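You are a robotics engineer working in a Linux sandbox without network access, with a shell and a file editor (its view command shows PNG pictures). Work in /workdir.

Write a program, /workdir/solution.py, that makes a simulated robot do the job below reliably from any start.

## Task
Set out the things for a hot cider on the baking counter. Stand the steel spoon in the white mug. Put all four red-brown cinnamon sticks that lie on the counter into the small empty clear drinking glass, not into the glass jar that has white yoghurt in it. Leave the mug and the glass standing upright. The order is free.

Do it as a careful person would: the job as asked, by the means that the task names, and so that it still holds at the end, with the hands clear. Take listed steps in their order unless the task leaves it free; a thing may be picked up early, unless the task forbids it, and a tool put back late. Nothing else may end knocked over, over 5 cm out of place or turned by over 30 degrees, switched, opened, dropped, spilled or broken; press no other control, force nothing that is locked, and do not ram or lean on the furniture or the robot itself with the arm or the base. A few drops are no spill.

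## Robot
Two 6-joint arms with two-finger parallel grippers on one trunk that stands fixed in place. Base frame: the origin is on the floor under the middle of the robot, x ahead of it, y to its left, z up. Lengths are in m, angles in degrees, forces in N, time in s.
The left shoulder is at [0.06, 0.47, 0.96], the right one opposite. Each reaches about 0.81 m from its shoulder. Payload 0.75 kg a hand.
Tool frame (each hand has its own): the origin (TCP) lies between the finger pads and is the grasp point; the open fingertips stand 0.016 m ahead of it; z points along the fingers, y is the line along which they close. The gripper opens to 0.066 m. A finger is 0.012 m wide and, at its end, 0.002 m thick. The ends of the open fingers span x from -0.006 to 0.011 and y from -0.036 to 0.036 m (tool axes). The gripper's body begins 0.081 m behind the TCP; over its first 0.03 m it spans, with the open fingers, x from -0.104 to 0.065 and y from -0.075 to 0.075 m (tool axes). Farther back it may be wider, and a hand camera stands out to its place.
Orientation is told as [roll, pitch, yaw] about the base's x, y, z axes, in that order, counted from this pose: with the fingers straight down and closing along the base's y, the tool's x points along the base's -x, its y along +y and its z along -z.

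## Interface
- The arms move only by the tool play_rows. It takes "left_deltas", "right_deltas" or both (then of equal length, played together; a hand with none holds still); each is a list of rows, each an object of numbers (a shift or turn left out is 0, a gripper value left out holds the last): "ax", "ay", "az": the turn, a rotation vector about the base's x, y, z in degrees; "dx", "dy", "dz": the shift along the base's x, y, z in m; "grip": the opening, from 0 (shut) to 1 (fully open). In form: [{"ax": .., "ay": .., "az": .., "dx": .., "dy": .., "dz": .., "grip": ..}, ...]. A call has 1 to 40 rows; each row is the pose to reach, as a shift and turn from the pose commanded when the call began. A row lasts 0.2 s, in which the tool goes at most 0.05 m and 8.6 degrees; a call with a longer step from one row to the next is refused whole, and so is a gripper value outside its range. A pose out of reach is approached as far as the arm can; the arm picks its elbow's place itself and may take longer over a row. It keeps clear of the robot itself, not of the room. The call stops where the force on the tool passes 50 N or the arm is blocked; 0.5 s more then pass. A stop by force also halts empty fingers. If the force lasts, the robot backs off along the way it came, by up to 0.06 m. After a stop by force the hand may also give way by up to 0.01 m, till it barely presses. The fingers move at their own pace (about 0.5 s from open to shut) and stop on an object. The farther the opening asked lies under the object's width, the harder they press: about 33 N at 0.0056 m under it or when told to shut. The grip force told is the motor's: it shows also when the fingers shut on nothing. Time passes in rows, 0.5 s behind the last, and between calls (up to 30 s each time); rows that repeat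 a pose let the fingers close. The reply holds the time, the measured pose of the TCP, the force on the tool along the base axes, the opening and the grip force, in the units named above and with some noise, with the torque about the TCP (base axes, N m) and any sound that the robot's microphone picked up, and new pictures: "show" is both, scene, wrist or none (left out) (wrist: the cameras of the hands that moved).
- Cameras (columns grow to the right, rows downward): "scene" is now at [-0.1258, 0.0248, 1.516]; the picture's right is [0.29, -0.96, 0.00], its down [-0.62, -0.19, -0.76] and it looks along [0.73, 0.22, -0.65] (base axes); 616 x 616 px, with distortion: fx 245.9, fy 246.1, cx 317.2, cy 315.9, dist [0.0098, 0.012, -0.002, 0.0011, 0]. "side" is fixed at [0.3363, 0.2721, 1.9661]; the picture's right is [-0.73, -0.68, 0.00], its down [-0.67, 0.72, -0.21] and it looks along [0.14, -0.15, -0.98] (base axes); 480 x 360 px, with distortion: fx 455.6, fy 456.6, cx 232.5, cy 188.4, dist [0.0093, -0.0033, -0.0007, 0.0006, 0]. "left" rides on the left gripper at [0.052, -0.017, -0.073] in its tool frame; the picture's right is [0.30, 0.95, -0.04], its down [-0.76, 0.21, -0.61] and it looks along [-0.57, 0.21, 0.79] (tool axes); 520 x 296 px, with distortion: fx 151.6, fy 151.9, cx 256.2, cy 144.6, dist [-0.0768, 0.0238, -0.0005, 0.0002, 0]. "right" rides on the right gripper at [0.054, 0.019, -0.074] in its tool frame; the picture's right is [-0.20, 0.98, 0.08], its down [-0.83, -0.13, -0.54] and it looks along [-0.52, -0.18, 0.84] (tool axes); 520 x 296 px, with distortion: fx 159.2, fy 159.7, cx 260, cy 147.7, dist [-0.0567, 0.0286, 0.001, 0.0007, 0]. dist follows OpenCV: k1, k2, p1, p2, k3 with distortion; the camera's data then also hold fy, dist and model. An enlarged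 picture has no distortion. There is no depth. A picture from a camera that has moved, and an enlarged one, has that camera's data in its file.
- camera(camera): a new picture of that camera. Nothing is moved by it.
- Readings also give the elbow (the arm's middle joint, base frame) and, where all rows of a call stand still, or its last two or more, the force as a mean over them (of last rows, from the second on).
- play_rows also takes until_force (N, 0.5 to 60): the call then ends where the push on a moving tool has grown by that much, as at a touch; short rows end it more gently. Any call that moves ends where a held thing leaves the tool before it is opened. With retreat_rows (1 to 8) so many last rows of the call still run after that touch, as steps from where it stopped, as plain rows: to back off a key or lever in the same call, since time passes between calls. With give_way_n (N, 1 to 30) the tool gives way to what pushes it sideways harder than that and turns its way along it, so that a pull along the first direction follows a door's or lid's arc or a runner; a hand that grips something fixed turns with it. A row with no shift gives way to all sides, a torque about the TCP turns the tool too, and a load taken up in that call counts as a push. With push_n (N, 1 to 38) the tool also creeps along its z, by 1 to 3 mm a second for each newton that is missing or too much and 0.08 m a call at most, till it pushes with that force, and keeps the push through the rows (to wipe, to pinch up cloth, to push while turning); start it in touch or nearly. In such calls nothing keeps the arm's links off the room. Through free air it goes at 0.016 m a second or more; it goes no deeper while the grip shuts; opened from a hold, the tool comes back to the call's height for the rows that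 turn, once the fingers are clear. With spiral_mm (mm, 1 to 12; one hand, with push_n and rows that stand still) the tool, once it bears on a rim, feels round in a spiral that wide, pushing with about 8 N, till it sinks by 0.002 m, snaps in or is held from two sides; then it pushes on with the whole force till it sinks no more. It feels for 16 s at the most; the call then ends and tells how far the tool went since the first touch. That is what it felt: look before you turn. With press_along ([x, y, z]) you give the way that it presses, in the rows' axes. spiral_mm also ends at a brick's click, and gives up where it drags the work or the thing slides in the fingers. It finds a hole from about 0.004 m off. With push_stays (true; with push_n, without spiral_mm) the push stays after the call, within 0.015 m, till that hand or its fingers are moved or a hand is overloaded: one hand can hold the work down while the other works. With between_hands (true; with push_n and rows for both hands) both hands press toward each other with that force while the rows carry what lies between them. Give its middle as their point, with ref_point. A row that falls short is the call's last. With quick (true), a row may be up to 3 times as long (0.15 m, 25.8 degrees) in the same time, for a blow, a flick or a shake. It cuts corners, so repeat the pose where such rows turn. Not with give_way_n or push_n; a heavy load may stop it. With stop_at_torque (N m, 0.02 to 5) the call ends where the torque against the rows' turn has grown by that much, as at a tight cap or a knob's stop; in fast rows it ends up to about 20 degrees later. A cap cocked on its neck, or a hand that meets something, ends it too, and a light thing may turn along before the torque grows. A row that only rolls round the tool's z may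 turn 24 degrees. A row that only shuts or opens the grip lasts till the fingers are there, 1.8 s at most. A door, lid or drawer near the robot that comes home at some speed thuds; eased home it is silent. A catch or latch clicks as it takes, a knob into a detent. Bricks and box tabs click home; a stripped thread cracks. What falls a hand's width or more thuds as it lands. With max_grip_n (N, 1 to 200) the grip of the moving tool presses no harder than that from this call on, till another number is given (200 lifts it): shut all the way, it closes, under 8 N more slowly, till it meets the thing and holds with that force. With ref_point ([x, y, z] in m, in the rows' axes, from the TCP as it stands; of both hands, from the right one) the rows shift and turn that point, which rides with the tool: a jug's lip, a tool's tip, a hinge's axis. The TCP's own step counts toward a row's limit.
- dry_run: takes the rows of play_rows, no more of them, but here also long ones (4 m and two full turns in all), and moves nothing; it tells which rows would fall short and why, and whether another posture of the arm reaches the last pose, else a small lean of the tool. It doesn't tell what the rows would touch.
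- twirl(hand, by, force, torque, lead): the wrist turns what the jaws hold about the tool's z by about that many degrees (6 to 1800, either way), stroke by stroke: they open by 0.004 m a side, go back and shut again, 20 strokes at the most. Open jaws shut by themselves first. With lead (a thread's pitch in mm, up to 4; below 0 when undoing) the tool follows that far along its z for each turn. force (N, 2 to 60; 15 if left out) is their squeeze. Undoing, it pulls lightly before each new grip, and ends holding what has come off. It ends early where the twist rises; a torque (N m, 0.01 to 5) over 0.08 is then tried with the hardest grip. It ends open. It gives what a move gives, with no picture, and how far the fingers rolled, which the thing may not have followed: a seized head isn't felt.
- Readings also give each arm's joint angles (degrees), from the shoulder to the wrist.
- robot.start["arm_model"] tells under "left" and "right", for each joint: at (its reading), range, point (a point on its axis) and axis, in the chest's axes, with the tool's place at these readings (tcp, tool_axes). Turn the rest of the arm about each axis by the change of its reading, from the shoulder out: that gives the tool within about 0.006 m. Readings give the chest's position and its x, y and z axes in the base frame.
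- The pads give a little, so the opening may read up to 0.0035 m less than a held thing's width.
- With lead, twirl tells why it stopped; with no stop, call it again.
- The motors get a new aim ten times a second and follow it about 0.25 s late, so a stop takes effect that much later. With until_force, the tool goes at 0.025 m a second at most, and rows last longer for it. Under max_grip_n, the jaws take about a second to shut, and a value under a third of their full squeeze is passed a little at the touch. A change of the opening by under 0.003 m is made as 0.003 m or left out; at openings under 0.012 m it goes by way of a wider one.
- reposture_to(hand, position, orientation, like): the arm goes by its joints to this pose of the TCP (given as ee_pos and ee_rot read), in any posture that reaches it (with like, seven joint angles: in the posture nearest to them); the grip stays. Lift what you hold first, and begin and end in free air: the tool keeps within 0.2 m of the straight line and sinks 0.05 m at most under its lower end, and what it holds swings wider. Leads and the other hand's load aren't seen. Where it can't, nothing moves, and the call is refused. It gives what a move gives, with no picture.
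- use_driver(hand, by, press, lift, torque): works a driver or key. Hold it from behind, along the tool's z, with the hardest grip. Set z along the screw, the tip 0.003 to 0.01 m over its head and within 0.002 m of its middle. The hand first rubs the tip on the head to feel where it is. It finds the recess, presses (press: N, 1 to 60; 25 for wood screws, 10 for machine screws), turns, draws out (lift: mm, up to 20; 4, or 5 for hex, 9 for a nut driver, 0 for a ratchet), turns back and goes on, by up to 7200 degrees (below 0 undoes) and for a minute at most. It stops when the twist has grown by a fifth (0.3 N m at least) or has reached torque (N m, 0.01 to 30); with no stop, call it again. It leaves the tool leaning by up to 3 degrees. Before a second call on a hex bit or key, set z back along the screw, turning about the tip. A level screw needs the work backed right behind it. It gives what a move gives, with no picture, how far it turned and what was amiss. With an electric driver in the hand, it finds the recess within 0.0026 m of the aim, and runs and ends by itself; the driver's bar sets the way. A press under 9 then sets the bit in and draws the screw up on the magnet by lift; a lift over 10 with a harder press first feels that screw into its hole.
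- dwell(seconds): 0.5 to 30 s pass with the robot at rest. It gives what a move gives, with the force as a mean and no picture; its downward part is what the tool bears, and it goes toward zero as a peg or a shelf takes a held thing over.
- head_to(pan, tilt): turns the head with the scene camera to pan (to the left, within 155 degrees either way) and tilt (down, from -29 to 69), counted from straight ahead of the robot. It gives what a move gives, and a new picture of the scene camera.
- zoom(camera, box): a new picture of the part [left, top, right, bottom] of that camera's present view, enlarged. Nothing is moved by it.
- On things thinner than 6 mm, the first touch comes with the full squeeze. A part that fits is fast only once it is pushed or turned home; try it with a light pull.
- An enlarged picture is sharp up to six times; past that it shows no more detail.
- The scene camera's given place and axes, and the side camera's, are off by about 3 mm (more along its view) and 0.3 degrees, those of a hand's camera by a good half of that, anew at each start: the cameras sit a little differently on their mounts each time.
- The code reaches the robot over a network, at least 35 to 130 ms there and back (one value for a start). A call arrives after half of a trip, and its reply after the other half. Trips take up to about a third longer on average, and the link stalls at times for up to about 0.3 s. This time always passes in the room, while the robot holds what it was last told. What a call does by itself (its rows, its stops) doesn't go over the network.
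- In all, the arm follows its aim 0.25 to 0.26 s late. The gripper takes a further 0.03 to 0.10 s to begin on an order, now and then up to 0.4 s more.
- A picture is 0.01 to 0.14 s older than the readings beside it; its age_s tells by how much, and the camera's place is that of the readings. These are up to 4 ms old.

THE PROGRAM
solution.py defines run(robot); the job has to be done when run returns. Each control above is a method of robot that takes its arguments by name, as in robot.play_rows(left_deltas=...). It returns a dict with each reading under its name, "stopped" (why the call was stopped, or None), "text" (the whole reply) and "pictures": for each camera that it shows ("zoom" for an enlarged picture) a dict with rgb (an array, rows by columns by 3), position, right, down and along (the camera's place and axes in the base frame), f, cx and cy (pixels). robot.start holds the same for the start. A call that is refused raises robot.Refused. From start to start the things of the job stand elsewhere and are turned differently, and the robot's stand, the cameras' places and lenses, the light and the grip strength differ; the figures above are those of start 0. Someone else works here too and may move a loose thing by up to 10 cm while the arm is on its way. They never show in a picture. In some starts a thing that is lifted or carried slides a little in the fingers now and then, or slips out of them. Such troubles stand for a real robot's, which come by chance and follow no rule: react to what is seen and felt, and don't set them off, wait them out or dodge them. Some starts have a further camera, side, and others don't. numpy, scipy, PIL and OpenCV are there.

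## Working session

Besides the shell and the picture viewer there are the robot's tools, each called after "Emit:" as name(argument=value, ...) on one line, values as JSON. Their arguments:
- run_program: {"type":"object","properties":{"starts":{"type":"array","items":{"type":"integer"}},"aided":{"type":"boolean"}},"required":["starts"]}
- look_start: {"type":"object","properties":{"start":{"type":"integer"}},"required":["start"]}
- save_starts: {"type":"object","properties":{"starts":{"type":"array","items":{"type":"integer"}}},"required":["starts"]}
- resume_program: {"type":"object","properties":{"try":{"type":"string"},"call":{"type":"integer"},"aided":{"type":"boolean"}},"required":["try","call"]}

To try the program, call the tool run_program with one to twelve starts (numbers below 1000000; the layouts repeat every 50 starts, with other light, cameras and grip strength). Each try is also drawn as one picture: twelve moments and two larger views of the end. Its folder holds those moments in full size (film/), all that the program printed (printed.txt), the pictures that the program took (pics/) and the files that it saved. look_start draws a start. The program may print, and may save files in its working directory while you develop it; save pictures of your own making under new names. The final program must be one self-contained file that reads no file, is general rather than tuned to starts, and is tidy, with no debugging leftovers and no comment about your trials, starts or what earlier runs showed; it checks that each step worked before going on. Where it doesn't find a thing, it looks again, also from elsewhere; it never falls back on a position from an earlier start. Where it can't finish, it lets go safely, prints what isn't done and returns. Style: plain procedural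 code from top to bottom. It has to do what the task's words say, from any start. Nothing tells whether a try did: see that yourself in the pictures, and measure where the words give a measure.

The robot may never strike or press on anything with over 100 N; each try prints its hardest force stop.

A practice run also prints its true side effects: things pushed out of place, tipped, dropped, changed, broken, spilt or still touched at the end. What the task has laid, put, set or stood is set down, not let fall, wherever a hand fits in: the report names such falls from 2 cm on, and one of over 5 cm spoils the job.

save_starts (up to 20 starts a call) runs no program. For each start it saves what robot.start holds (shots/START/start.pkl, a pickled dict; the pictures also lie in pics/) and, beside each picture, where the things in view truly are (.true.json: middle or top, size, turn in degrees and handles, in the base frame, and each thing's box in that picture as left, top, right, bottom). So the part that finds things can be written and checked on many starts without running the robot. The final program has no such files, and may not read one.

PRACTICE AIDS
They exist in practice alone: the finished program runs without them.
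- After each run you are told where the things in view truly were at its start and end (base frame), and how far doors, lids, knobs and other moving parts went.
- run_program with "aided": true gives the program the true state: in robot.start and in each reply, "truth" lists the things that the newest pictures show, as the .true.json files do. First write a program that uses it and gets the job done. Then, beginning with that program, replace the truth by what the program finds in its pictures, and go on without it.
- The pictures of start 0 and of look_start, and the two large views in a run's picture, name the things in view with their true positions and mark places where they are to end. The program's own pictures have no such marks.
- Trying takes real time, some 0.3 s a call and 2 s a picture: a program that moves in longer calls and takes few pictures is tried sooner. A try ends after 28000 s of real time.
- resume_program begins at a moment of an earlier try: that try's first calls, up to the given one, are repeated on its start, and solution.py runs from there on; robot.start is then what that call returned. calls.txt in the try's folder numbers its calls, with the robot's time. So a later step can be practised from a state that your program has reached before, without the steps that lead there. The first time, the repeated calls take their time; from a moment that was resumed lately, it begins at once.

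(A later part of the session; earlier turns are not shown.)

```bash
cd /workdir; cat > /workdir/tr.py <<'E'
import json,pickle,glob,os
def truth(s):
    out={}
    for f in glob.glob(f'shots/{s}/pics/*.true.json'):
        for t in json.load(open(f))['things']:
            out[(t['name'],tuple(t['centre']))]=t
    return list(out.values())
def start(s): return pickle.load(open(f'shots/{s}/start.pkl','rb'))
E
python3 -c "
from tr import *
for s in range(20):
    d=start(s)
    print('==',s,d['head pan, tilt'],d['left_ee_pos'],d['right_ee_pos'],list(d['pictures']), d['pictures']['scene']['position'])
    for t in sorted(truth(s),key=lambda t:t['name']):
        if 'size' in t: print('   ',t['name'],t['centre'],t['size'],t['yaw'],t['tilt'],t['foot_top_z'],t.get('handles',''))
"
```

```text
== 0 [17.0, 40.2] [0.295, 0.2973, 1.2208] [0.3002, -0.4701, 1.1574] ['scene', 'right', 'left', 'side'] [-0.1258  0.0248  1.516 ]
    cinnamon stick [0.506, 0.203, 0.908] [0.075, 0.012, 0.011] 0.0 0 [0.903, 0.914] 
    cinnamon stick [0.493, 0.32, 0.908] [0.075, 0.012, 0.011] 74.0 0 [0.903, 0.914] 
    cinnamon stick [0.589, 0.255, 0.908] [0.075, 0.012, 0.011] -27.0 0 [0.903, 0.914] 
    cinnamon stick [0.591, 0.156, 0.908] [0.075, 0.012, 0.011] -22.0 0 [0.903, 0.914] 
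    glass [0.664, 0.3, 0.95] [0.069, 0.067, 0.093] -152.0 0 [0.903, 0.996] 
    mug [0.684, 0.151, 0.957] [0.127, 0.085, 0.108] -129.0 0 [0.903, 1.011] [[0.649, 0.107, 0.964]]
    mug [0.227, -0.833, 0.949] [0.121, 0.079, 0.091] 147.0 0 [0.903, 0.995] [[0.182, -0.804, 0.955]]
    spoon [0.487, -0.045, 0.907] [0.199, 0.041, 0.009] -94.0 0 [0.903, 0.912] 
== 1 [0.3, 42.9] [0.2727, 0.2271, 1.1947] [0.3003, -0.4702, 1.1577] ['scene', 'right', 'left', 'side'] [-1.2410e-01  4.0000e-04  1.5121e+00]
    apple board [0.523, -0.248, 0.916] [0.23, 0.098, 0.012] -106.0 0 [0.909, 0.922] 
    apple ring [0.504, -0.317, 0.926] [0.061, 0.061, 0.009] 74.0 0 [0.922, 0.93] 
    apple ring [0.523, -0.248, 0.926] [0.061, 0.061, 0.009] 74.0 0 [0.922, 0.93] 
    blender lid [0.688, 0.271, 1.198] [0.13, 0.13, 0.039] -84.0 0 [1.179, 1.218] [[0.688, 0.271, 1.212]]
    cinnamon stick [0.407, 0.118, 0.915] [0.074, 0.012, 0.011] -121.0 0 [0.909, 0.92] 
    cinnamon stick [0.325, 0.204, 0.915] [0.074, 0.012, 0.011] 8.0 0 [0.909, 0.92] 
    cinnamon stick [0.35, 0.297, 0.915] [0.074, 0.012, 0.011] -23.0 0 [0.909, 0.92] 
    cinnamon stick [0.368, 0.061, 0.915] [0.074, 0.012, 0.011] -46.0 0 [0.909, 0.92] 
    glass [0.542, 0.048, 0.958] [0.068, 0.066, 0.096] 18.0 0 [0.909, 1.006] 
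    mug [0.518, 0.188, 0.959] [0.116, 0.078, 0.098] 29.0 0 [0.909, 1.008] [[0.562, 0.212, 0.965]]
    pastry brush [0.321, 0.476, 0.915] [0.197, 0.034, 0.011] -73.0 0 [0.909, 0.921] [[0.31, 0.512, 0.914]]
    spoon [0.372, -0.096, 0.913] [0.181, 0.037, 0.008] 88.0 0 [0.909, 0.917] 
== 2 [1.7, 43.0] [0.2916, 0.2019, 1.1904] [0.2999, -0.4702, 1.157] ['scene', 'right', 'left', 'side'] [-0.1242  0.0024  1.5118]
    apple board [0.429, -0.254, 0.91] [0.249, 0.099, 0.013] -100.0 0 [0.903, 0.916] 
    apple ring [0.415, -0.331, 0.92] [0.07, 0.07, 0.008] 80.0 0 [0.916, 0.924] 
    apple ring [0.429, -0.254, 0.92] [0.07, 0.07, 0.008] 80.0 0 [0.916, 0.924] 
    apple ring [0.443, -0.178, 0.92] [0.07, 0.07, 0.008] 80.0 0 [0.916, 0.924] 
    cinnamon stick [0.355, 0.147, 0.908] [0.073, 0.011, 0.01] -116.0 0 [0.903, 0.914] 
    cinnamon stick [0.431, 0.254, 0.908] [0.073, 0.011, 0.01] -107.0 0 [0.903, 0.914] 
    cinnamon stick [0.302, 0.205, 0.908] [0.073, 0.011, 0.01] -54.0 0 [0.903, 0.914] 
    cinnamon stick [0.395, 0.056, 0.908] [0.073, 0.011, 0.01] -29.0 0 [0.903, 0.914] 
    glass [0.509, 0.11, 0.947] [0.066, 0.065, 0.088] -55.0 0 [0.903, 0.991] 
    mug [0.475, -0.057, 0.953] [0.127, 0.085, 0.1] 95.0 0 [0.903, 1.003] [[0.47, -0.001, 0.96]]
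    oil dish [0.491, 0.376, 0.922] [0.085, 0.083, 0.037] 59.0 0 [0.903, 0.94] 
    pastry brush [0.334, 0.428, 0.909] [0.22, 0.038, 0.012] -82.0 0 [0.903, 0.915] [[0.328, 0.469, 0.908]]
    spoon [0.332, -0.218, 0.907] [0.197, 0.04, 0.008] -112.0 0 [0.903, 0.911] 
== 3 [2.4, 37.8] [0.291, 0.203, 1.1836] [0.3001, -0.4697, 1.1578] ['scene', 'right', 'left', 'side'] [-0.1207  0.0037  1.5196]
    apple board [0.484, -0.265, 0.905] [0.259, 0.097, 0.012] -139.0 0 [0.899, 0.911] 
    apple ring [0.423, -0.318, 0.915] [0.07, 0.07, 0.008] 41.0 0 [0.911, 0.92] 
    apple ring [0.484, -0.265, 0.915] [0.07, 0.07, 0.008] 41.0 0 [0.911, 0.92] 
    blender lid [0.721, 0.198, 1.188] [0.13, 0.13, 0.039] -90.0 0 [1.168, 1.207] [[0.721, 0.198, 1.202]]
    cinnamon stick [0.415, 0.065, 0.904] [0.07, 0.011, 0.01] 29.0 0 [0.899, 0.909] 
    cinnamon stick [0.39, 0.183, 0.904] [0.07, 0.011, 0.01] -166.0 0 [0.899, 0.909] 
    cinnamon stick [0.336, 0.082, 0.904] [0.07, 0.011, 0.01] -61.0 0 [0.899, 0.909] 
    cinnamon stick [0.4, -0.048, 0.904] [0.07, 0.011, 0.01] 102.0 0 [0.899, 0.909] 
    glass [0.569, 0.246, 0.943] [0.064, 0.062, 0.088] 30.0 0 [0.899, 0.987] 
    mug [0.547, 0.065, 0.948] [0.117, 0.079, 0.097] 92.0 0 [0.899, 0.996] [[0.546, 0.116, 0.955]]
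    oil dish [0.521, 0.386, 0.916] [0.096, 0.093, 0.034] 129.0 0 [0.899, 0.933] 
    pastry brush [0.364, 0.508, 0.905] [0.213, 0.037, 0.012] -82.0 0 [0.899, 0.911] [[0.358, 0.547, 0.904]]
    spoon [0.35, -0.155, 0.903] [0.183, 0.037, 0.008] -86.0 0 [0.899, 0.907] 
== 4 [2.6, 36.0] [0.261, 0.1281, 1.1832] [0.3002, -0.4701, 1.1571] ['scene', 'right', 'left', 'side'] [-0.1196  0.004   1.5224]
    apple board [0.531, -0.318, 0.907] [0.226, 0.099, 0.012] -124.0 0 [0.902, 0.913] 
    apple ring [0.492, -0.376, 0.917] [0.062, 0.062, 0.008] 56.0 0 [0.913, 0.922] 
    apple ring [0.531, -0.318, 0.917] [0.062, 0.062, 0.008] 56.0 0 [0.913, 0.922] 
    apple ring [0.571, -0.259, 0.917] [0.062, 0.062, 0.008] 56.0 0 [0.913, 0.922] 
    cinnamon stick [0.365, 0.131, 0.907] [0.071, 0.011, 0.01] 97.0 0 [0.902, 0.912] 
    cinnamon stick [0.378, 0.208, 0.907] [0.071, 0.011, 0.01] -28.0 0 [0.902, 0.912] 
    cinnamon stick [0.47, 0.213, 0.907] [0.071, 0.011, 0.01] 15.0 0 [0.902, 0.912] 
    cinnamon stick [0.455, -0.034, 0.907] [0.071, 0.011, 0.01] -50.0 0 [0.902, 0.912] 
    glass [0.602, 0.088, 0.949] [0.065, 0.064, 0.095] -170.0 0 [0.902, 0.997] 
    mug [0.558, -0.062, 0.948] [0.117, 0.078, 0.093] -87.0 0 [0.902, 0.994] [[0.561, -0.113, 0.954]]
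    pastry brush [0.413, 0.392, 0.907] [0.218, 0.038, 0.011] -118.0 0 [0.902, 0.912] [[0.432, 0.428, 0.906]]
    spoon [0.381, -0.196, 0.905] [0.182, 0.037, 0.007] 88.0 0 [0.902, 0.909] 
== 5 [2.9, 34.5] [0.2893, 0.2047, 1.2007] [0.3, -0.4704, 1.1573] ['scene', 'right', 'left', 'side'] [-0.1188  0.0045  1.5246]
    apple board [0.492, -0.246, 0.915] [0.241, 0.097, 0.012] -84.0 0 [0.909, 0.921] 
    apple ring [0.5, -0.321, 0.925] [0.067, 0.067, 0.008] 96.0 0 [0.921, 0.929] 
    apple ring [0.492, -0.246, 0.925] [0.067, 0.067, 0.008] 96.0 0 [0.921, 0.929] 
    apple ring [0.485, -0.171, 0.925] [0.067, 0.067, 0.008] 96.0 0 [0.921, 0.929] 
    cinnamon stick [0.43, 0.103, 0.914] [0.069, 0.011, 0.01] -169.0 0 [0.909, 0.919] 
    cinnamon stick [0.354, 0.133, 0.914] [0.069, 0.011, 0.01] -13.0 0 [0.909, 0.919] 
    cinnamon stick [0.4, 0.186, 0.914] [0.069, 0.011, 0.01] 13.0 0 [0.909, 0.919] 
    cinnamon stick [0.38, 0.052, 0.914] [0.069, 0.011, 0.01] -165.0 0 [0.909, 0.919] 
    glass [0.549, 0.146, 0.956] [0.063, 0.061, 0.093] -81.0 0 [0.909, 1.002] 
    mug [0.554, -0.029, 0.962] [0.129, 0.086, 0.104] 91.0 0 [0.909, 1.014] [[0.553, 0.028, 0.969]]
    oil dish [0.5, 0.405, 0.926] [0.091, 0.089, 0.034] 131.0 0 [0.91, 0.943] 
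    pastry brush [0.372, 0.466, 0.915] [0.196, 0.034, 0.011] -83.0 0 [0.909, 0.92] [[0.367, 0.503, 0.914]]
    spoon [0.377, -0.091, 0.914] [0.201, 0.041, 0.008] 93.0 0 [0.909, 0.918] 
== 6 [4.2, 40.2] [0.2518, 0.1449, 1.1956] [0.3001, -0.4703, 1.1579] ['scene', 'right', 'left', 'side'] [-0.1223  0.0062  1.516 ]
    apple board [0.523, -0.264, 0.908] [0.227, 0.095, 0.012] -95.0 0 [0.902, 0.914] 
    apple ring [0.517, -0.335, 0.918] [0.063, 0.063, 0.008] 85.0 0 [0.914, 0.922] 
    apple ring [0.523, -0.264, 0.918] [0.063, 0.063, 0.008] 85.0 0 [0.914, 0.922] 
    apple ring [0.529, -0.194, 0.918] [0.063, 0.063, 0.008] 85.0 0 [0.914, 0.922] 
    cinnamon stick [0.442, 0.019, 0.907] [0.067, 0.01, 0.01] 92.0 0 [0.902, 0.912] 
    cinnamon stick [0.381, 0.259, 0.907] [0.067, 0.01, 0.01] -115.0 0 [0.902, 0.912] 
    cinnamon stick [0.394, 0.153, 0.907] [0.067, 0.01, 0.01] -152.0 0 [0.902, 0.912] 
    cinnamon stick [0.339, -0.026, 0.907] [0.067, 0.01, 0.01] -85.0 0 [0.902, 0.912] 
    glass [0.553, 0.053, 0.947] [0.061, 0.059, 0.09] -150.0 0 [0.902, 0.992] 
    mug [0.541, -0.049, 0.955] [0.111, 0.075, 0.107] -110.0 0 [0.902, 1.009] [[0.524, -0.095, 0.963]]
    oil dish [0.448, 0.339, 0.92] [0.086, 0.084, 0.036] 50.0 0 [0.902, 0.938] 
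    pale ale bottle [0.489, -0.461, 1.017] [0.06, 0.06, 0.23] 124.0 0 [0.902, 1.132] 
    pastry brush [0.336, 0.418, 0.908] [0.198, 0.035, 0.012] -80.0 0 [0.902, 0.914] [[0.33, 0.454, 0.907]]
    spoon [0.353, -0.215, 0.906] [0.174, 0.036, 0.009] -85.0 0 [0.902, 0.911] 
== 7 [-3.0, 42.5] [0.3032, 0.1852, 1.1831] [0.3002, -0.4703, 1.1572] ['scene', 'right', 'left', 'side'] [-0.1239 -0.0044  1.5126]
    apple board [0.426, -0.29, 0.899] [0.235, 0.093, 0.013] -128.0 0 [0.893, 0.905] 
    apple ring [0.381, -0.348, 0.91] [0.062, 0.062, 0.008] 52.0 0 [0.905, 0.914] 
    apple ring [0.426, -0.29, 0.91] [0.062, 0.062, 0.008] 52.0 0 [0.905, 0.914] 
    apple ring [0.47, -0.232, 0.91] [0.062, 0.062, 0.008] 52.0 0 [0.905, 0.914] 
    blender lid [0.688, 0.199, 1.181] [0.13, 0.13, 0.039] -89.0 0 [1.162, 1.201] [[0.688, 0.199, 1.196]]
    cinnamon stick [0.387, 0.01, 0.898] [0.073, 0.012, 0.01] 21.0 0 [0.893, 0.903] 
    cinnamon stick [0.4, 0.099, 0.898] [0.073, 0.012, 0.01] 168.0 0 [0.893, 0.903] 
    cinnamon stick [0.316, 0.195, 0.898] [0.073, 0.012, 0.01] -72.0 0 [0.893, 0.903] 
    cinnamon stick [0.405, -0.072, 0.898] [0.073, 0.012, 0.01] 80.0 0 [0.893, 0.903] 
    glass [0.522, 0.132, 0.94] [0.067, 0.065, 0.095] 4.0 0 [0.893, 0.988] 
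    mug [0.497, -0.025, 0.944] [0.127, 0.085, 0.103] 116.0 0 [0.893, 0.996] [[0.472, 0.025, 0.951]]
    pastry brush [0.34, 0.423, 0.898] [0.208, 0.036, 0.01] -104.0 0 [0.893, 0.903] [[0.349, 0.461, 0.897]]
    spoon [0.303, -0.072, 0.897] [0.198, 0.04, 0.008] 82.0 0 [0.893, 0.901] 
== 8 [8.0, 43.9] [0.298, 0.1916, 1.1948] [0.3005, -0.4703, 1.1579] ['scene', 'right', 'left', 'side'] [-0.1256  0.0114  1.5106]
    apple board [0.52, -0.289, 0.912] [0.249, 0.094, 0.012] -84.0 0 [0.906, 0.918] 
    apple ring [0.528, -0.366, 0.922] [0.062, 0.062, 0.008] 96.0 0 [0.918, 0.927] 
    apple ring [0.52, -0.289, 0.922] [0.062, 0.062, 0.008] 96.0 0 [0.918, 0.927] 
    apple ring [0.513, -0.212, 0.922] [0.062, 0.062, 0.008] 96.0 0 [0.918, 0.927] 
    cinnamon stick [0.408, 0.105, 0.912] [0.074, 0.012, 0.011] -80.0 0 [0.906, 0.917] 
    cinnamon stick [0.39, 0.303, 0.912] [0.074, 0.012, 0.011] 99.0 0 [0.906, 0.917] 
    cinnamon stick [0.363, 0.154, 0.912] [0.074, 0.012, 0.011] 109.0 0 [0.906, 0.917] 
    cinnamon stick [0.463, 0.005, 0.912] [0.074, 0.012, 0.011] 128.0 0 [0.906, 0.917] 
    glass [0.485, 0.199, 0.951] [0.068, 0.066, 0.089] 154.0 0 [0.906, 0.995] 
    mug [0.597, 0.005, 0.957] [0.111, 0.074, 0.101] -60.0 0 [0.906, 1.008] [[0.622, -0.037, 0.964]]
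    oil dish [0.506, 0.401, 0.925] [0.084, 0.082, 0.036] 69.0 0 [0.906, 0.943] 
    pastry brush [0.348, 0.482, 0.912] [0.218, 0.038, 0.012] -78.0 0 [0.906, 0.918] [[0.34, 0.522, 0.911]]
    spoon [0.385, -0.148, 0.91] [0.173, 0.035, 0.008] 92.0 0 [0.906, 0.915] 
== 9 [-2.6, 35.0] [0.3001, 0.4705, 1.1762] [0.2613, -0.1271, 1.1802] ['scene', 'right', 'left', 'side'] [-0.119  -0.0041  1.5239]
    apple board [0.502, -0.378, 0.899] [0.233, 0.1, 0.013] -117.0 0 [0.893, 0.905] 
    apple ring [0.535, -0.313, 0.909] [0.07, 0.07, 0.008] 63.0 0 [0.905, 0.913] 
    apple ring [0.502, -0.378, 0.909] [0.07, 0.07, 0.008] 63.0 0 [0.905, 0.913] 
    cinnamon stick [0.362, -0.045, 0.898] [0.07, 0.011, 0.01] -62.0 0 [0.893, 0.903] 
    cinnamon stick [0.457, 0.08, 0.898] [0.07, 0.011, 0.01] -162.0 0 [0.893, 0.903] 
    cinnamon stick [0.393, 0.238, 0.898] [0.07, 0.011, 0.01] -34.0 0 [0.893, 0.903] 
    cinnamon stick [0.457, -0.039, 0.898] [0.07, 0.011, 0.01] 109.0 0 [0.893, 0.903] 
    flour bowl [0.497, 0.494, 0.918] [0.1, 0.098, 0.051] 79.0 0 [0.893, 0.944] 
    glass [0.581, 0.102, 0.941] [0.064, 0.063, 0.096] 84.0 0 [0.893, 0.989] 
    mug [0.548, -0.097, 0.944] [0.117, 0.078, 0.102] 67.0 0 [0.893, 0.995] [[0.568, -0.05, 0.951]]
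    oil dish [0.599, 0.349, 0.911] [0.093, 0.09, 0.036] 70.0 0 [0.893, 0.929] 
    pastry brush [0.416, 0.434, 0.898] [0.212, 0.037, 0.011] -73.0 0 [0.893, 0.904] [[0.404, 0.472, 0.897]]
    rice bowl [0.56, 0.722, 0.923] [0.1, 0.098, 0.061] 86.0 0 [0.893, 0.954] 
    spoon [0.38, -0.241, 0.897] [0.183, 0.037, 0.008] 94.0 0 [0.893, 0.901] 
== 10 [-22.9, 40.1] [0.3005, 0.4703, 1.1755] [0.2887, -0.2066, 1.1792] ['scene', 'right', 'left', 'side'] [-0.1288 -0.033   1.5161]
    apple board [0.521, -0.455, 0.904] [0.223, 0.092, 0.011] -72.0 0 [0.898, 0.909] 
    apple ring [0.499, -0.389, 0.913] [0.067, 0.067, 0.008] 108.0 0 [0.909, 0.917] 
    apple ring [0.521, -0.455, 0.913] [0.067, 0.067, 0.008] 108.0 0 [0.909, 0.917] 
    cinnamon stick [0.424, -0.122, 0.903] [0.075, 0.012, 0.011] 96.0 0 [0.898, 0.909] 
    cinnamon stick [0.488, -0.013, 0.903] [0.075, 0.012, 0.011] -75.0 0 [0.898, 0.909] 
    cinnamon stick [0.495, 0.074, 0.903] [0.075, 0.012, 0.011] 162.0 0 [0.898, 0.909] 
    cinnamon stick [0.498, -0.284, 0.903] [0.075, 0.012, 0.011] 3.0 0 [0.898, 0.909] 
    flour bowl [0.625, 0.448, 0.924] [0.1, 0.098, 0.051] 64.0 0 [0.898, 0.949] 
    glass [0.643, -0.098, 0.941] [0.069, 0.067, 0.085] 106.0 0 [0.898, 0.983] 
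    mug [0.605, -0.249, 0.945] [0.112, 0.075, 0.094] 103.0 0 [0.898, 0.993] [[0.594, -0.201, 0.952]]
    pastry brush [0.554, 0.269, 0.903] [0.197, 0.034, 0.01] -106.0 0 [0.898, 0.908] [[0.564, 0.304, 0.903]]
    peaches tin [0.424, -0.535, 0.953] [0.074, 0.074, 0.11] 173.0 0 [0.898, 1.008] 
    rice bowl [0.631, 0.573, 0.929] [0.1, 0.098, 0.061] 78.0 0 [0.898, 0.959] 
    spoon [0.412, -0.315, 0.902] [0.174, 0.036, 0.008] 78.0 0 [0.898, 0.906] 
== 11 [-3.7, 45.1] [0.3002, 0.4706, 1.1576] [0.3001, -0.4702, 1.1576] ['scene', 'right', 'left', 'side'] [-0.1259 -0.0053  1.5088]
    apple board [0.469, -0.404, 0.914] [0.249, 0.097, 0.011] -86.0 0 [0.908, 0.919] 
    apple ring [0.474, -0.481, 0.923] [0.068, 0.068, 0.008] 94.0 0 [0.919, 0.928] 
    apple ring [0.469, -0.404, 0.923] [0.068, 0.068, 0.008] 94.0 0 [0.919, 0.928] 
    apple ring [0.464, -0.326, 0.923] [0.068, 0.068, 0.008] 94.0 0 [0.919, 0.928] 
    cinnamon stick [0.371, 0.006, 0.913] [0.068, 0.011, 0.01] 136.0 0 [0.908, 0.917] 
    cinnamon stick [0.41, 0.091, 0.913] [0.068, 0.011, 0.01] -128.0 0 [0.908, 0.917] 
    cinnamon stick [0.403, 0.178, 0.913] [0.068, 0.011, 0.01] 30.0 0 [0.908, 0.917] 
    cinnamon stick [0.462, -0.194, 0.913] [0.068, 0.011, 0.01] 106.0 0 [0.908, 0.917] 
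    flour bowl [0.475, 0.419, 0.933] [0.1, 0.098, 0.051] 38.0 0 [0.908, 0.959] 
    glass [0.549, 0.11, 0.954] [0.062, 0.06, 0.093] 33.0 0 [0.908, 1.001] 
    mug [0.551, -0.197, 0.961] [0.115, 0.077, 0.106] 166.0 0 [0.908, 1.014] [[0.502, -0.185, 0.968]]
    pastry brush [0.358, 0.352, 0.913] [0.2, 0.035, 0.011] -80.0 0 [0.908, 0.918] [[0.352, 0.388, 0.912]]
    rice bowl [0.546, 0.587, 0.938] [0.1, 0.098, 0.061] 92.0 0 [0.908, 0.969] 
    sea salt box [0.604, -0.356, 0.983] [0.074, 0.044, 0.151] 30.0 0 [0.908, 1.059] 
    spoon [0.367, -0.167, 0.912] [0.18, 0.037, 0.008] 95.0 0 [0.908, 0.916] 
== 12 [17.4, 48.1] [0.2882, 0.2058, 1.2008] [0.3005, -0.4697, 1.1575] ['scene', 'right', 'left', 'side'] [-0.1319  0.0236  1.5047]
    apple board [0.458, -0.245, 0.914] [0.233, 0.093, 0.011] -125.0 0 [0.908, 0.919] 
    apple ring [0.416, -0.304, 0.923] [0.071, 0.071, 0.008] 55.0 0 [0.919, 0.927] 
    apple ring [0.458, -0.245, 0.923] [0.071, 0.071, 0.008] 55.0 0 [0.919, 0.927] 
    blender lid [0.699, 0.226, 1.196] [0.13, 0.13, 0.039] -90.0 0 [1.177, 1.216] [[0.699, 0.226, 1.211]]
    cinnamon stick [0.377, 0.194, 0.913] [0.073, 0.012, 0.01] -169.0 0 [0.908, 0.918] 
    cinnamon stick [0.371, 0.107, 0.913] [0.073, 0.012, 0.01] 119.0 0 [0.908, 0.918] 
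    cinnamon stick [0.37, 0.323, 0.913] [0.073, 0.012, 0.01] 165.0 0 [0.908, 0.918] 
    cinnamon stick [0.314, 0.083, 0.913] [0.073, 0.012, 0.01] -86.0 0 [0.908, 0.918] 
    glass [0.56, 0.189, 0.954] [0.067, 0.065, 0.093] 29.0 0 [0.908, 1.0] 
    mug [0.509, 0.019, 0.961] [0.11, 0.074, 0.106] 96.0 0 [0.908, 1.014] [[0.503, 0.067, 0.968]]
    spoon [0.347, -0.062, 0.912] [0.172, 0.035, 0.008] 77.0 0 [0.908, 0.916] 
== 13 [5.8, 47.3] [0.2719, 0.1048, 1.1806] [0.2679, -0.1124, 1.1803] ['scene', 'right', 'left', 'side'] [-0.128   0.008   1.5058]
    apple board [0.453, -0.344, 0.897] [0.256, 0.098, 0.013] -128.0 0 [0.89, 0.903] 
    apple ring [0.502, -0.281, 0.907] [0.071, 0.071, 0.008] 52.0 0 [0.903, 0.911] 
    apple ring [0.453, -0.344, 0.907] [0.071, 0.071, 0.008] 52.0 0 [0.903, 0.911] 
    apple ring [0.403, -0.407, 0.907] [0.071, 0.071, 0.008] 52.0 0 [0.903, 0.911] 
    cinnamon stick [0.337, -0.023, 0.895] [0.069, 0.011, 0.01] -129.0 0 [0.89, 0.9] 
    cinnamon stick [0.429, 0.186, 0.895] [0.069, 0.011, 0.01] 19.0 0 [0.89, 0.9] 
    cinnamon stick [0.381, 0.117, 0.895] [0.069, 0.011, 0.01] 171.0 0 [0.89, 0.9] 
    cinnamon stick [0.444, 0.025, 0.895] [0.069, 0.011, 0.01] -58.0 0 [0.89, 0.9] 
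    glass [0.563, 0.009, 0.933] [0.063, 0.062, 0.085] -4.0 0 [0.89, 0.976] 
    mug [0.514, -0.098, 0.942] [0.116, 0.078, 0.104] 155.0 0 [0.89, 0.994] [[0.468, -0.077, 0.95]]
    soy drink carton [0.626, 0.319, 0.991] [0.078, 0.076, 0.201] 13.0 0 [0.89, 1.091] 
    spoon [0.371, -0.165, 0.894] [0.181, 0.037, 0.008] 95.0 0 [0.89, 0.899] 
== 14 [-3.4, 34.5] [0.2618, 0.1269, 1.1859] [0.3005, -0.4697, 1.1576] ['scene', 'right', 'left', 'side'] [-0.1188 -0.0053  1.5247]
    apple board [0.565, -0.352, 0.902] [0.259, 0.096, 0.012] -89.0 0 [0.896, 0.908] 
    apple ring [0.567, -0.433, 0.912] [0.063, 0.063, 0.008] 91.0 0 [0.908, 0.916] 
    apple ring [0.565, -0.352, 0.912] [0.063, 0.063, 0.008] 91.0 0 [0.908, 0.916] 
    apple ring [0.564, -0.271, 0.912] [0.063, 0.063, 0.008] 91.0 0 [0.908, 0.916] 
    cinnamon stick [0.474, -0.001, 0.901] [0.067, 0.011, 0.01] 173.0 0 [0.896, 0.905] 
    cinnamon stick [0.468, 0.056, 0.901] [0.067, 0.011, 0.01] -9.0 0 [0.896, 0.905] 
    cinnamon stick [0.57, 0.19, 0.901] [0.067, 0.011, 0.01] 63.0 0 [0.896, 0.905] 
    cinnamon stick [0.531, -0.024, 0.901] [0.067, 0.011, 0.01] -91.0 0 [0.896, 0.905] 
    glass [0.684, 0.145, 0.944] [0.061, 0.06, 0.096] 56.0 0 [0.896, 0.992] 
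    mug [0.634, -0.108, 0.948] [0.119, 0.08, 0.104] -165.0 0 [0.896, 1.0] [[0.583, -0.122, 0.955]]
    spoon [0.438, -0.172, 0.9] [0.186, 0.038, 0.008] -106.0 0 [0.896, 0.904] 
== 15 [-4.3, 48.7] [0.2571, 0.1366, 1.1875] [0.3001, -0.4695, 1.1581] ['scene', 'right', 'left', 'side'] [-0.129  -0.0059  1.5039]
    apple board [0.381, -0.31, 0.904] [0.253, 0.099, 0.011] -99.0 0 [0.899, 0.91] 
    apple ring [0.369, -0.388, 0.914] [0.062, 0.062, 0.008] 81.0 0 [0.91, 0.918] 
    apple ring [0.381, -0.31, 0.914] [0.062, 0.062, 0.008] 81.0 0 [0.91, 0.918] 
    apple ring [0.393, -0.232, 0.914] [0.062, 0.062, 0.008] 81.0 0 [0.91, 0.918] 
    cinnamon stick [0.365, 0.011, 0.904] [0.066, 0.01, 0.009] 147.0 0 [0.899, 0.908] 
    cinnamon stick [0.435, 0.248, 0.904] [0.066, 0.01, 0.009] 22.0 0 [0.899, 0.908] 
    cinnamon stick [0.335, 0.256, 0.904] [0.066, 0.01, 0.009] 117.0 0 [0.899, 0.908] 
    cinnamon stick [0.378, -0.113, 0.904] [0.066, 0.01, 0.009] -66.0 0 [0.899, 0.908] 
    fruit dryer [0.661, -0.633, 1.019] [0.3, 0.26, 0.24] -93.0 0 [0.899, 1.139] 
    glass [0.451, 0.119, 0.944] [0.06, 0.059, 0.09] 28.0 0 [0.899, 0.989] 
    mug [0.531, -0.062, 0.95] [0.118, 0.079, 0.102] 53.0 0 [0.899, 1.001] [[0.563, -0.02, 0.957]]
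    spoon [0.302, -0.186, 0.903] [0.184, 0.038, 0.008] 77.0 0 [0.899, 0.907] 
    starter jar [0.609, -0.368, 0.939] [0.07, 0.069, 0.08] -125.0 0 [0.899, 0.979] 
== 16 [6.6, 49.5] [0.3, 0.4703, 1.1784] [0.2664, -0.1164, 1.1828] ['scene', 'right', 'left', 'side'] [-0.1301  0.009   1.5028]
    apple board [0.461, -0.36, 0.907] [0.231, 0.099, 0.011] -50.0 0 [0.902, 0.913] 
    apple ring [0.415, -0.305, 0.917] [0.071, 0.071, 0.009] 130.0 0 [0.913, 0.922] 
    apple ring [0.461, -0.36, 0.917] [0.071, 0.071, 0.009] 130.0 0 [0.913, 0.922] 
    cinnamon stick [0.347, -0.019, 0.907] [0.075, 0.012, 0.011] -132.0 0 [0.902, 0.913] 
    cinnamon stick [0.435, 0.189, 0.907] [0.075, 0.012, 0.011] -11.0 0 [0.902, 0.913] 
    cinnamon stick [0.461, 0.133, 0.907] [0.075, 0.012, 0.011] -165.0 0 [0.902, 0.913] 
    cinnamon stick [0.41, -0.011, 0.907] [0.075, 0.012, 0.011] 96.0 0 [0.902, 0.913] 
    flour bowl [0.566, 0.57, 0.927] [0.1, 0.098, 0.051] 38.0 0 [0.902, 0.953] 
    glass [0.559, -0.002, 0.944] [0.069, 0.067, 0.085] -139.0 0 [0.902, 0.987] 
    mug [0.549, -0.092, 0.949] [0.124, 0.083, 0.094] 19.0 0 [0.902, 0.996] [[0.601, -0.074, 0.955]]
    oil dish [0.551, 0.357, 0.92] [0.094, 0.092, 0.037] 53.0 0 [0.902, 0.938] 
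    pastry brush [0.413, 0.399, 0.907] [0.221, 0.039, 0.011] -108.0 0 [0.902, 0.913] [[0.426, 0.438, 0.907]]
    rice bowl [0.473, 0.688, 0.932] [0.1, 0.098, 0.061] 60.0 0 [0.902, 0.963] 
    spoon [0.36, -0.152, 0.906] [0.194, 0.04, 0.008] -88.0 0 [0.902, 0.909] 
== 17 [2.0, 44.9] [0.2663, 0.1172, 1.1878] [0.2611, -0.1255, 1.1867] ['scene', 'right', 'left', 'side'] [-0.1256  0.0028  1.5093]
    apple board [0.513, -0.271, 0.912] [0.229, 0.093, 0.012] -84.0 0 [0.906, 0.918] 
    apple ring [0.505, -0.2, 0.922] [0.062, 0.062, 0.008] 96.0 0 [0.918, 0.926] 
    apple ring [0.513, -0.271, 0.922] [0.062, 0.062, 0.008] 96.0 0 [0.918, 0.926] 
    apple ring [0.52, -0.343, 0.922] [0.062, 0.062, 0.008] 96.0 0 [0.918, 0.926] 
    cinnamon stick [0.439, -0.02, 0.911] [0.066, 0.01, 0.009] 70.0 0 [0.906, 0.915] 
    cinnamon stick [0.429, 0.109, 0.911] [0.066, 0.01, 0.009] -137.0 0 [0.906, 0.915] 
    cinnamon stick [0.393, 0.125, 0.911] [0.066, 0.01, 0.009] 62.0 0 [0.906, 0.915] 
    cinnamon stick [0.506, -0.04, 0.911] [0.066, 0.01, 0.009] 57.0 0 [0.906, 0.915] 
    glass [0.559, 0.093, 0.954] [0.061, 0.059, 0.095] 118.0 0 [0.906, 1.001] 
    mug [0.622, -0.084, 0.954] [0.123, 0.082, 0.095] 67.0 0 [0.906, 1.001] [[0.643, -0.034, 0.96]]
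    pale ale bottle [0.61, 0.278, 1.021] [0.06, 0.06, 0.23] -145.0 0 [0.906, 1.136] 
    pastry brush [0.426, 0.426, 0.912] [0.22, 0.038, 0.012] -74.0 0 [0.906, 0.918] [[0.415, 0.465, 0.911]]
    spoon [0.399, -0.181, 0.91] [0.192, 0.039, 0.008] -97.0 0 [0.906, 0.914] 
== 18 [5.2, 42.8] [0.2948, 0.1977, 1.1766] [0.2736, -0.0977, 1.1755] ['scene', 'right', 'left', 'side'] [-0.1244  0.0075  1.5121]
    apple board [0.486, -0.212, 0.898] [0.229, 0.094, 0.013] -92.0 0 [0.891, 0.904] 
    apple ring [0.489, -0.141, 0.908] [0.07, 0.07, 0.008] 88.0 0 [0.904, 0.912] 
    apple ring [0.486, -0.212, 0.908] [0.07, 0.07, 0.008] 88.0 0 [0.904, 0.912] 
    apple ring [0.484, -0.284, 0.908] [0.07, 0.07, 0.008] 88.0 0 [0.904, 0.912] 
    cinnamon stick [0.361, 0.058, 0.897] [0.073, 0.012, 0.01] -61.0 0 [0.891, 0.902] 
    cinnamon stick [0.483, 0.177, 0.897] [0.073, 0.012, 0.01] 124.0 0 [0.891, 0.902] 
    cinnamon stick [0.4, 0.282, 0.897] [0.073, 0.012, 0.01] 40.0 0 [0.891, 0.902] 
    cinnamon stick [0.406, -0.03, 0.897] [0.073, 0.012, 0.01] 57.0 0 [0.891, 0.902] 
    glass [0.574, 0.156, 0.935] [0.067, 0.065, 0.088] -55.0 0 [0.891, 0.979] 
    mug [0.581, -0.058, 0.941] [0.124, 0.083, 0.099] -71.0 0 [0.892, 0.99] [[0.599, -0.11, 0.948]]
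    oat drink carton [0.634, 0.357, 0.992] [0.073, 0.071, 0.202] -44.0 0 [0.891, 1.093] 
    oil dish [0.508, 0.448, 0.908] [0.088, 0.086, 0.034] 122.0 0 [0.891, 0.925] 
    pastry brush [0.356, 0.509, 0.897] [0.219, 0.038, 0.011] -74.0 0 [0.891, 0.902] [[0.345, 0.548, 0.896]]
    spoon [0.392, -0.181, 0.895] [0.193, 0.039, 0.008] -92.0 0 [0.891, 0.899] 
== 19 [-4.2, 55.4] [0.2544, 0.1403, 1.1913] [0.3003, -0.4705, 1.1571] ['scene', 'right', 'left', 'side'] [-0.1355 -0.0053  1.4951]
    apple board [0.424, -0.378, 0.908] [0.245, 0.099, 0.012] -117.0 0 [0.901, 0.914] 
    apple ring [0.39, -0.446, 0.918] [0.065, 0.065, 0.008] 63.0 0 [0.914, 0.922] 
    apple ring [0.424, -0.378, 0.918] [0.065, 0.065, 0.008] 63.0 0 [0.914, 0.922] 
    apple ring [0.459, -0.31, 0.918] [0.065, 0.065, 0.008] 63.0 0 [0.914, 0.922] 
    cinnamon stick [0.359, 0.069, 0.906] [0.066, 0.01, 0.009] -129.0 0 [0.901, 0.911] 
    cinnamon stick [0.47, 0.142, 0.906] [0.066, 0.01, 0.009] -155.0 0 [0.901, 0.911] 
    cinnamon stick [0.335, 0.265, 0.906] [0.066, 0.01, 0.009] -173.0 0 [0.901, 0.911] 
    cinnamon stick [0.436, 0.011, 0.906] [0.066, 0.01, 0.009] -83.0 0 [0.901, 0.911] 
    glass [0.531, 0.083, 0.95] [0.06, 0.059, 0.097] -86.0 0 [0.901, 0.998] 
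    mug [0.486, -0.111, 0.953] [0.126, 0.084, 0.103] -88.0 0 [0.901, 1.004] [[0.488, -0.167, 0.96]]
    oil dish [0.495, 0.302, 0.918] [0.097, 0.094, 0.034] 119.0 0 [0.901, 0.935] 
    spoon [0.313, -0.214, 0.905] [0.196, 0.04, 0.008] -104.0 0 [0.901, 0.91] 
    starter jar [0.592, -0.369, 0.941] [0.07, 0.069, 0.08] -81.0 0 [0.901, 0.981] 
```

```bash
cd /workdir; mkdir -p v; python3 -c "
from tr import *
import numpy as np, cv2
ims=[start(s)['pictures']['side']['rgb'] for s in range(1,13)]
m=np.vstack([np.hstack(ims[i:i+4]) for i in range(0,12,4)])
cv2.imwrite('v/side.png',m[:,:,::-1])
ims=[start(s)['pictures']['scene']['rgb'] for s in [1,2,9,10,13,19]]
m=np.vstack([np.hstack(ims[i:i+3]) for i in range(0,6,3)])
cv2.imwrite('v/scene.png',m[:,:,::-1])
"
```

```text
(no output)
```

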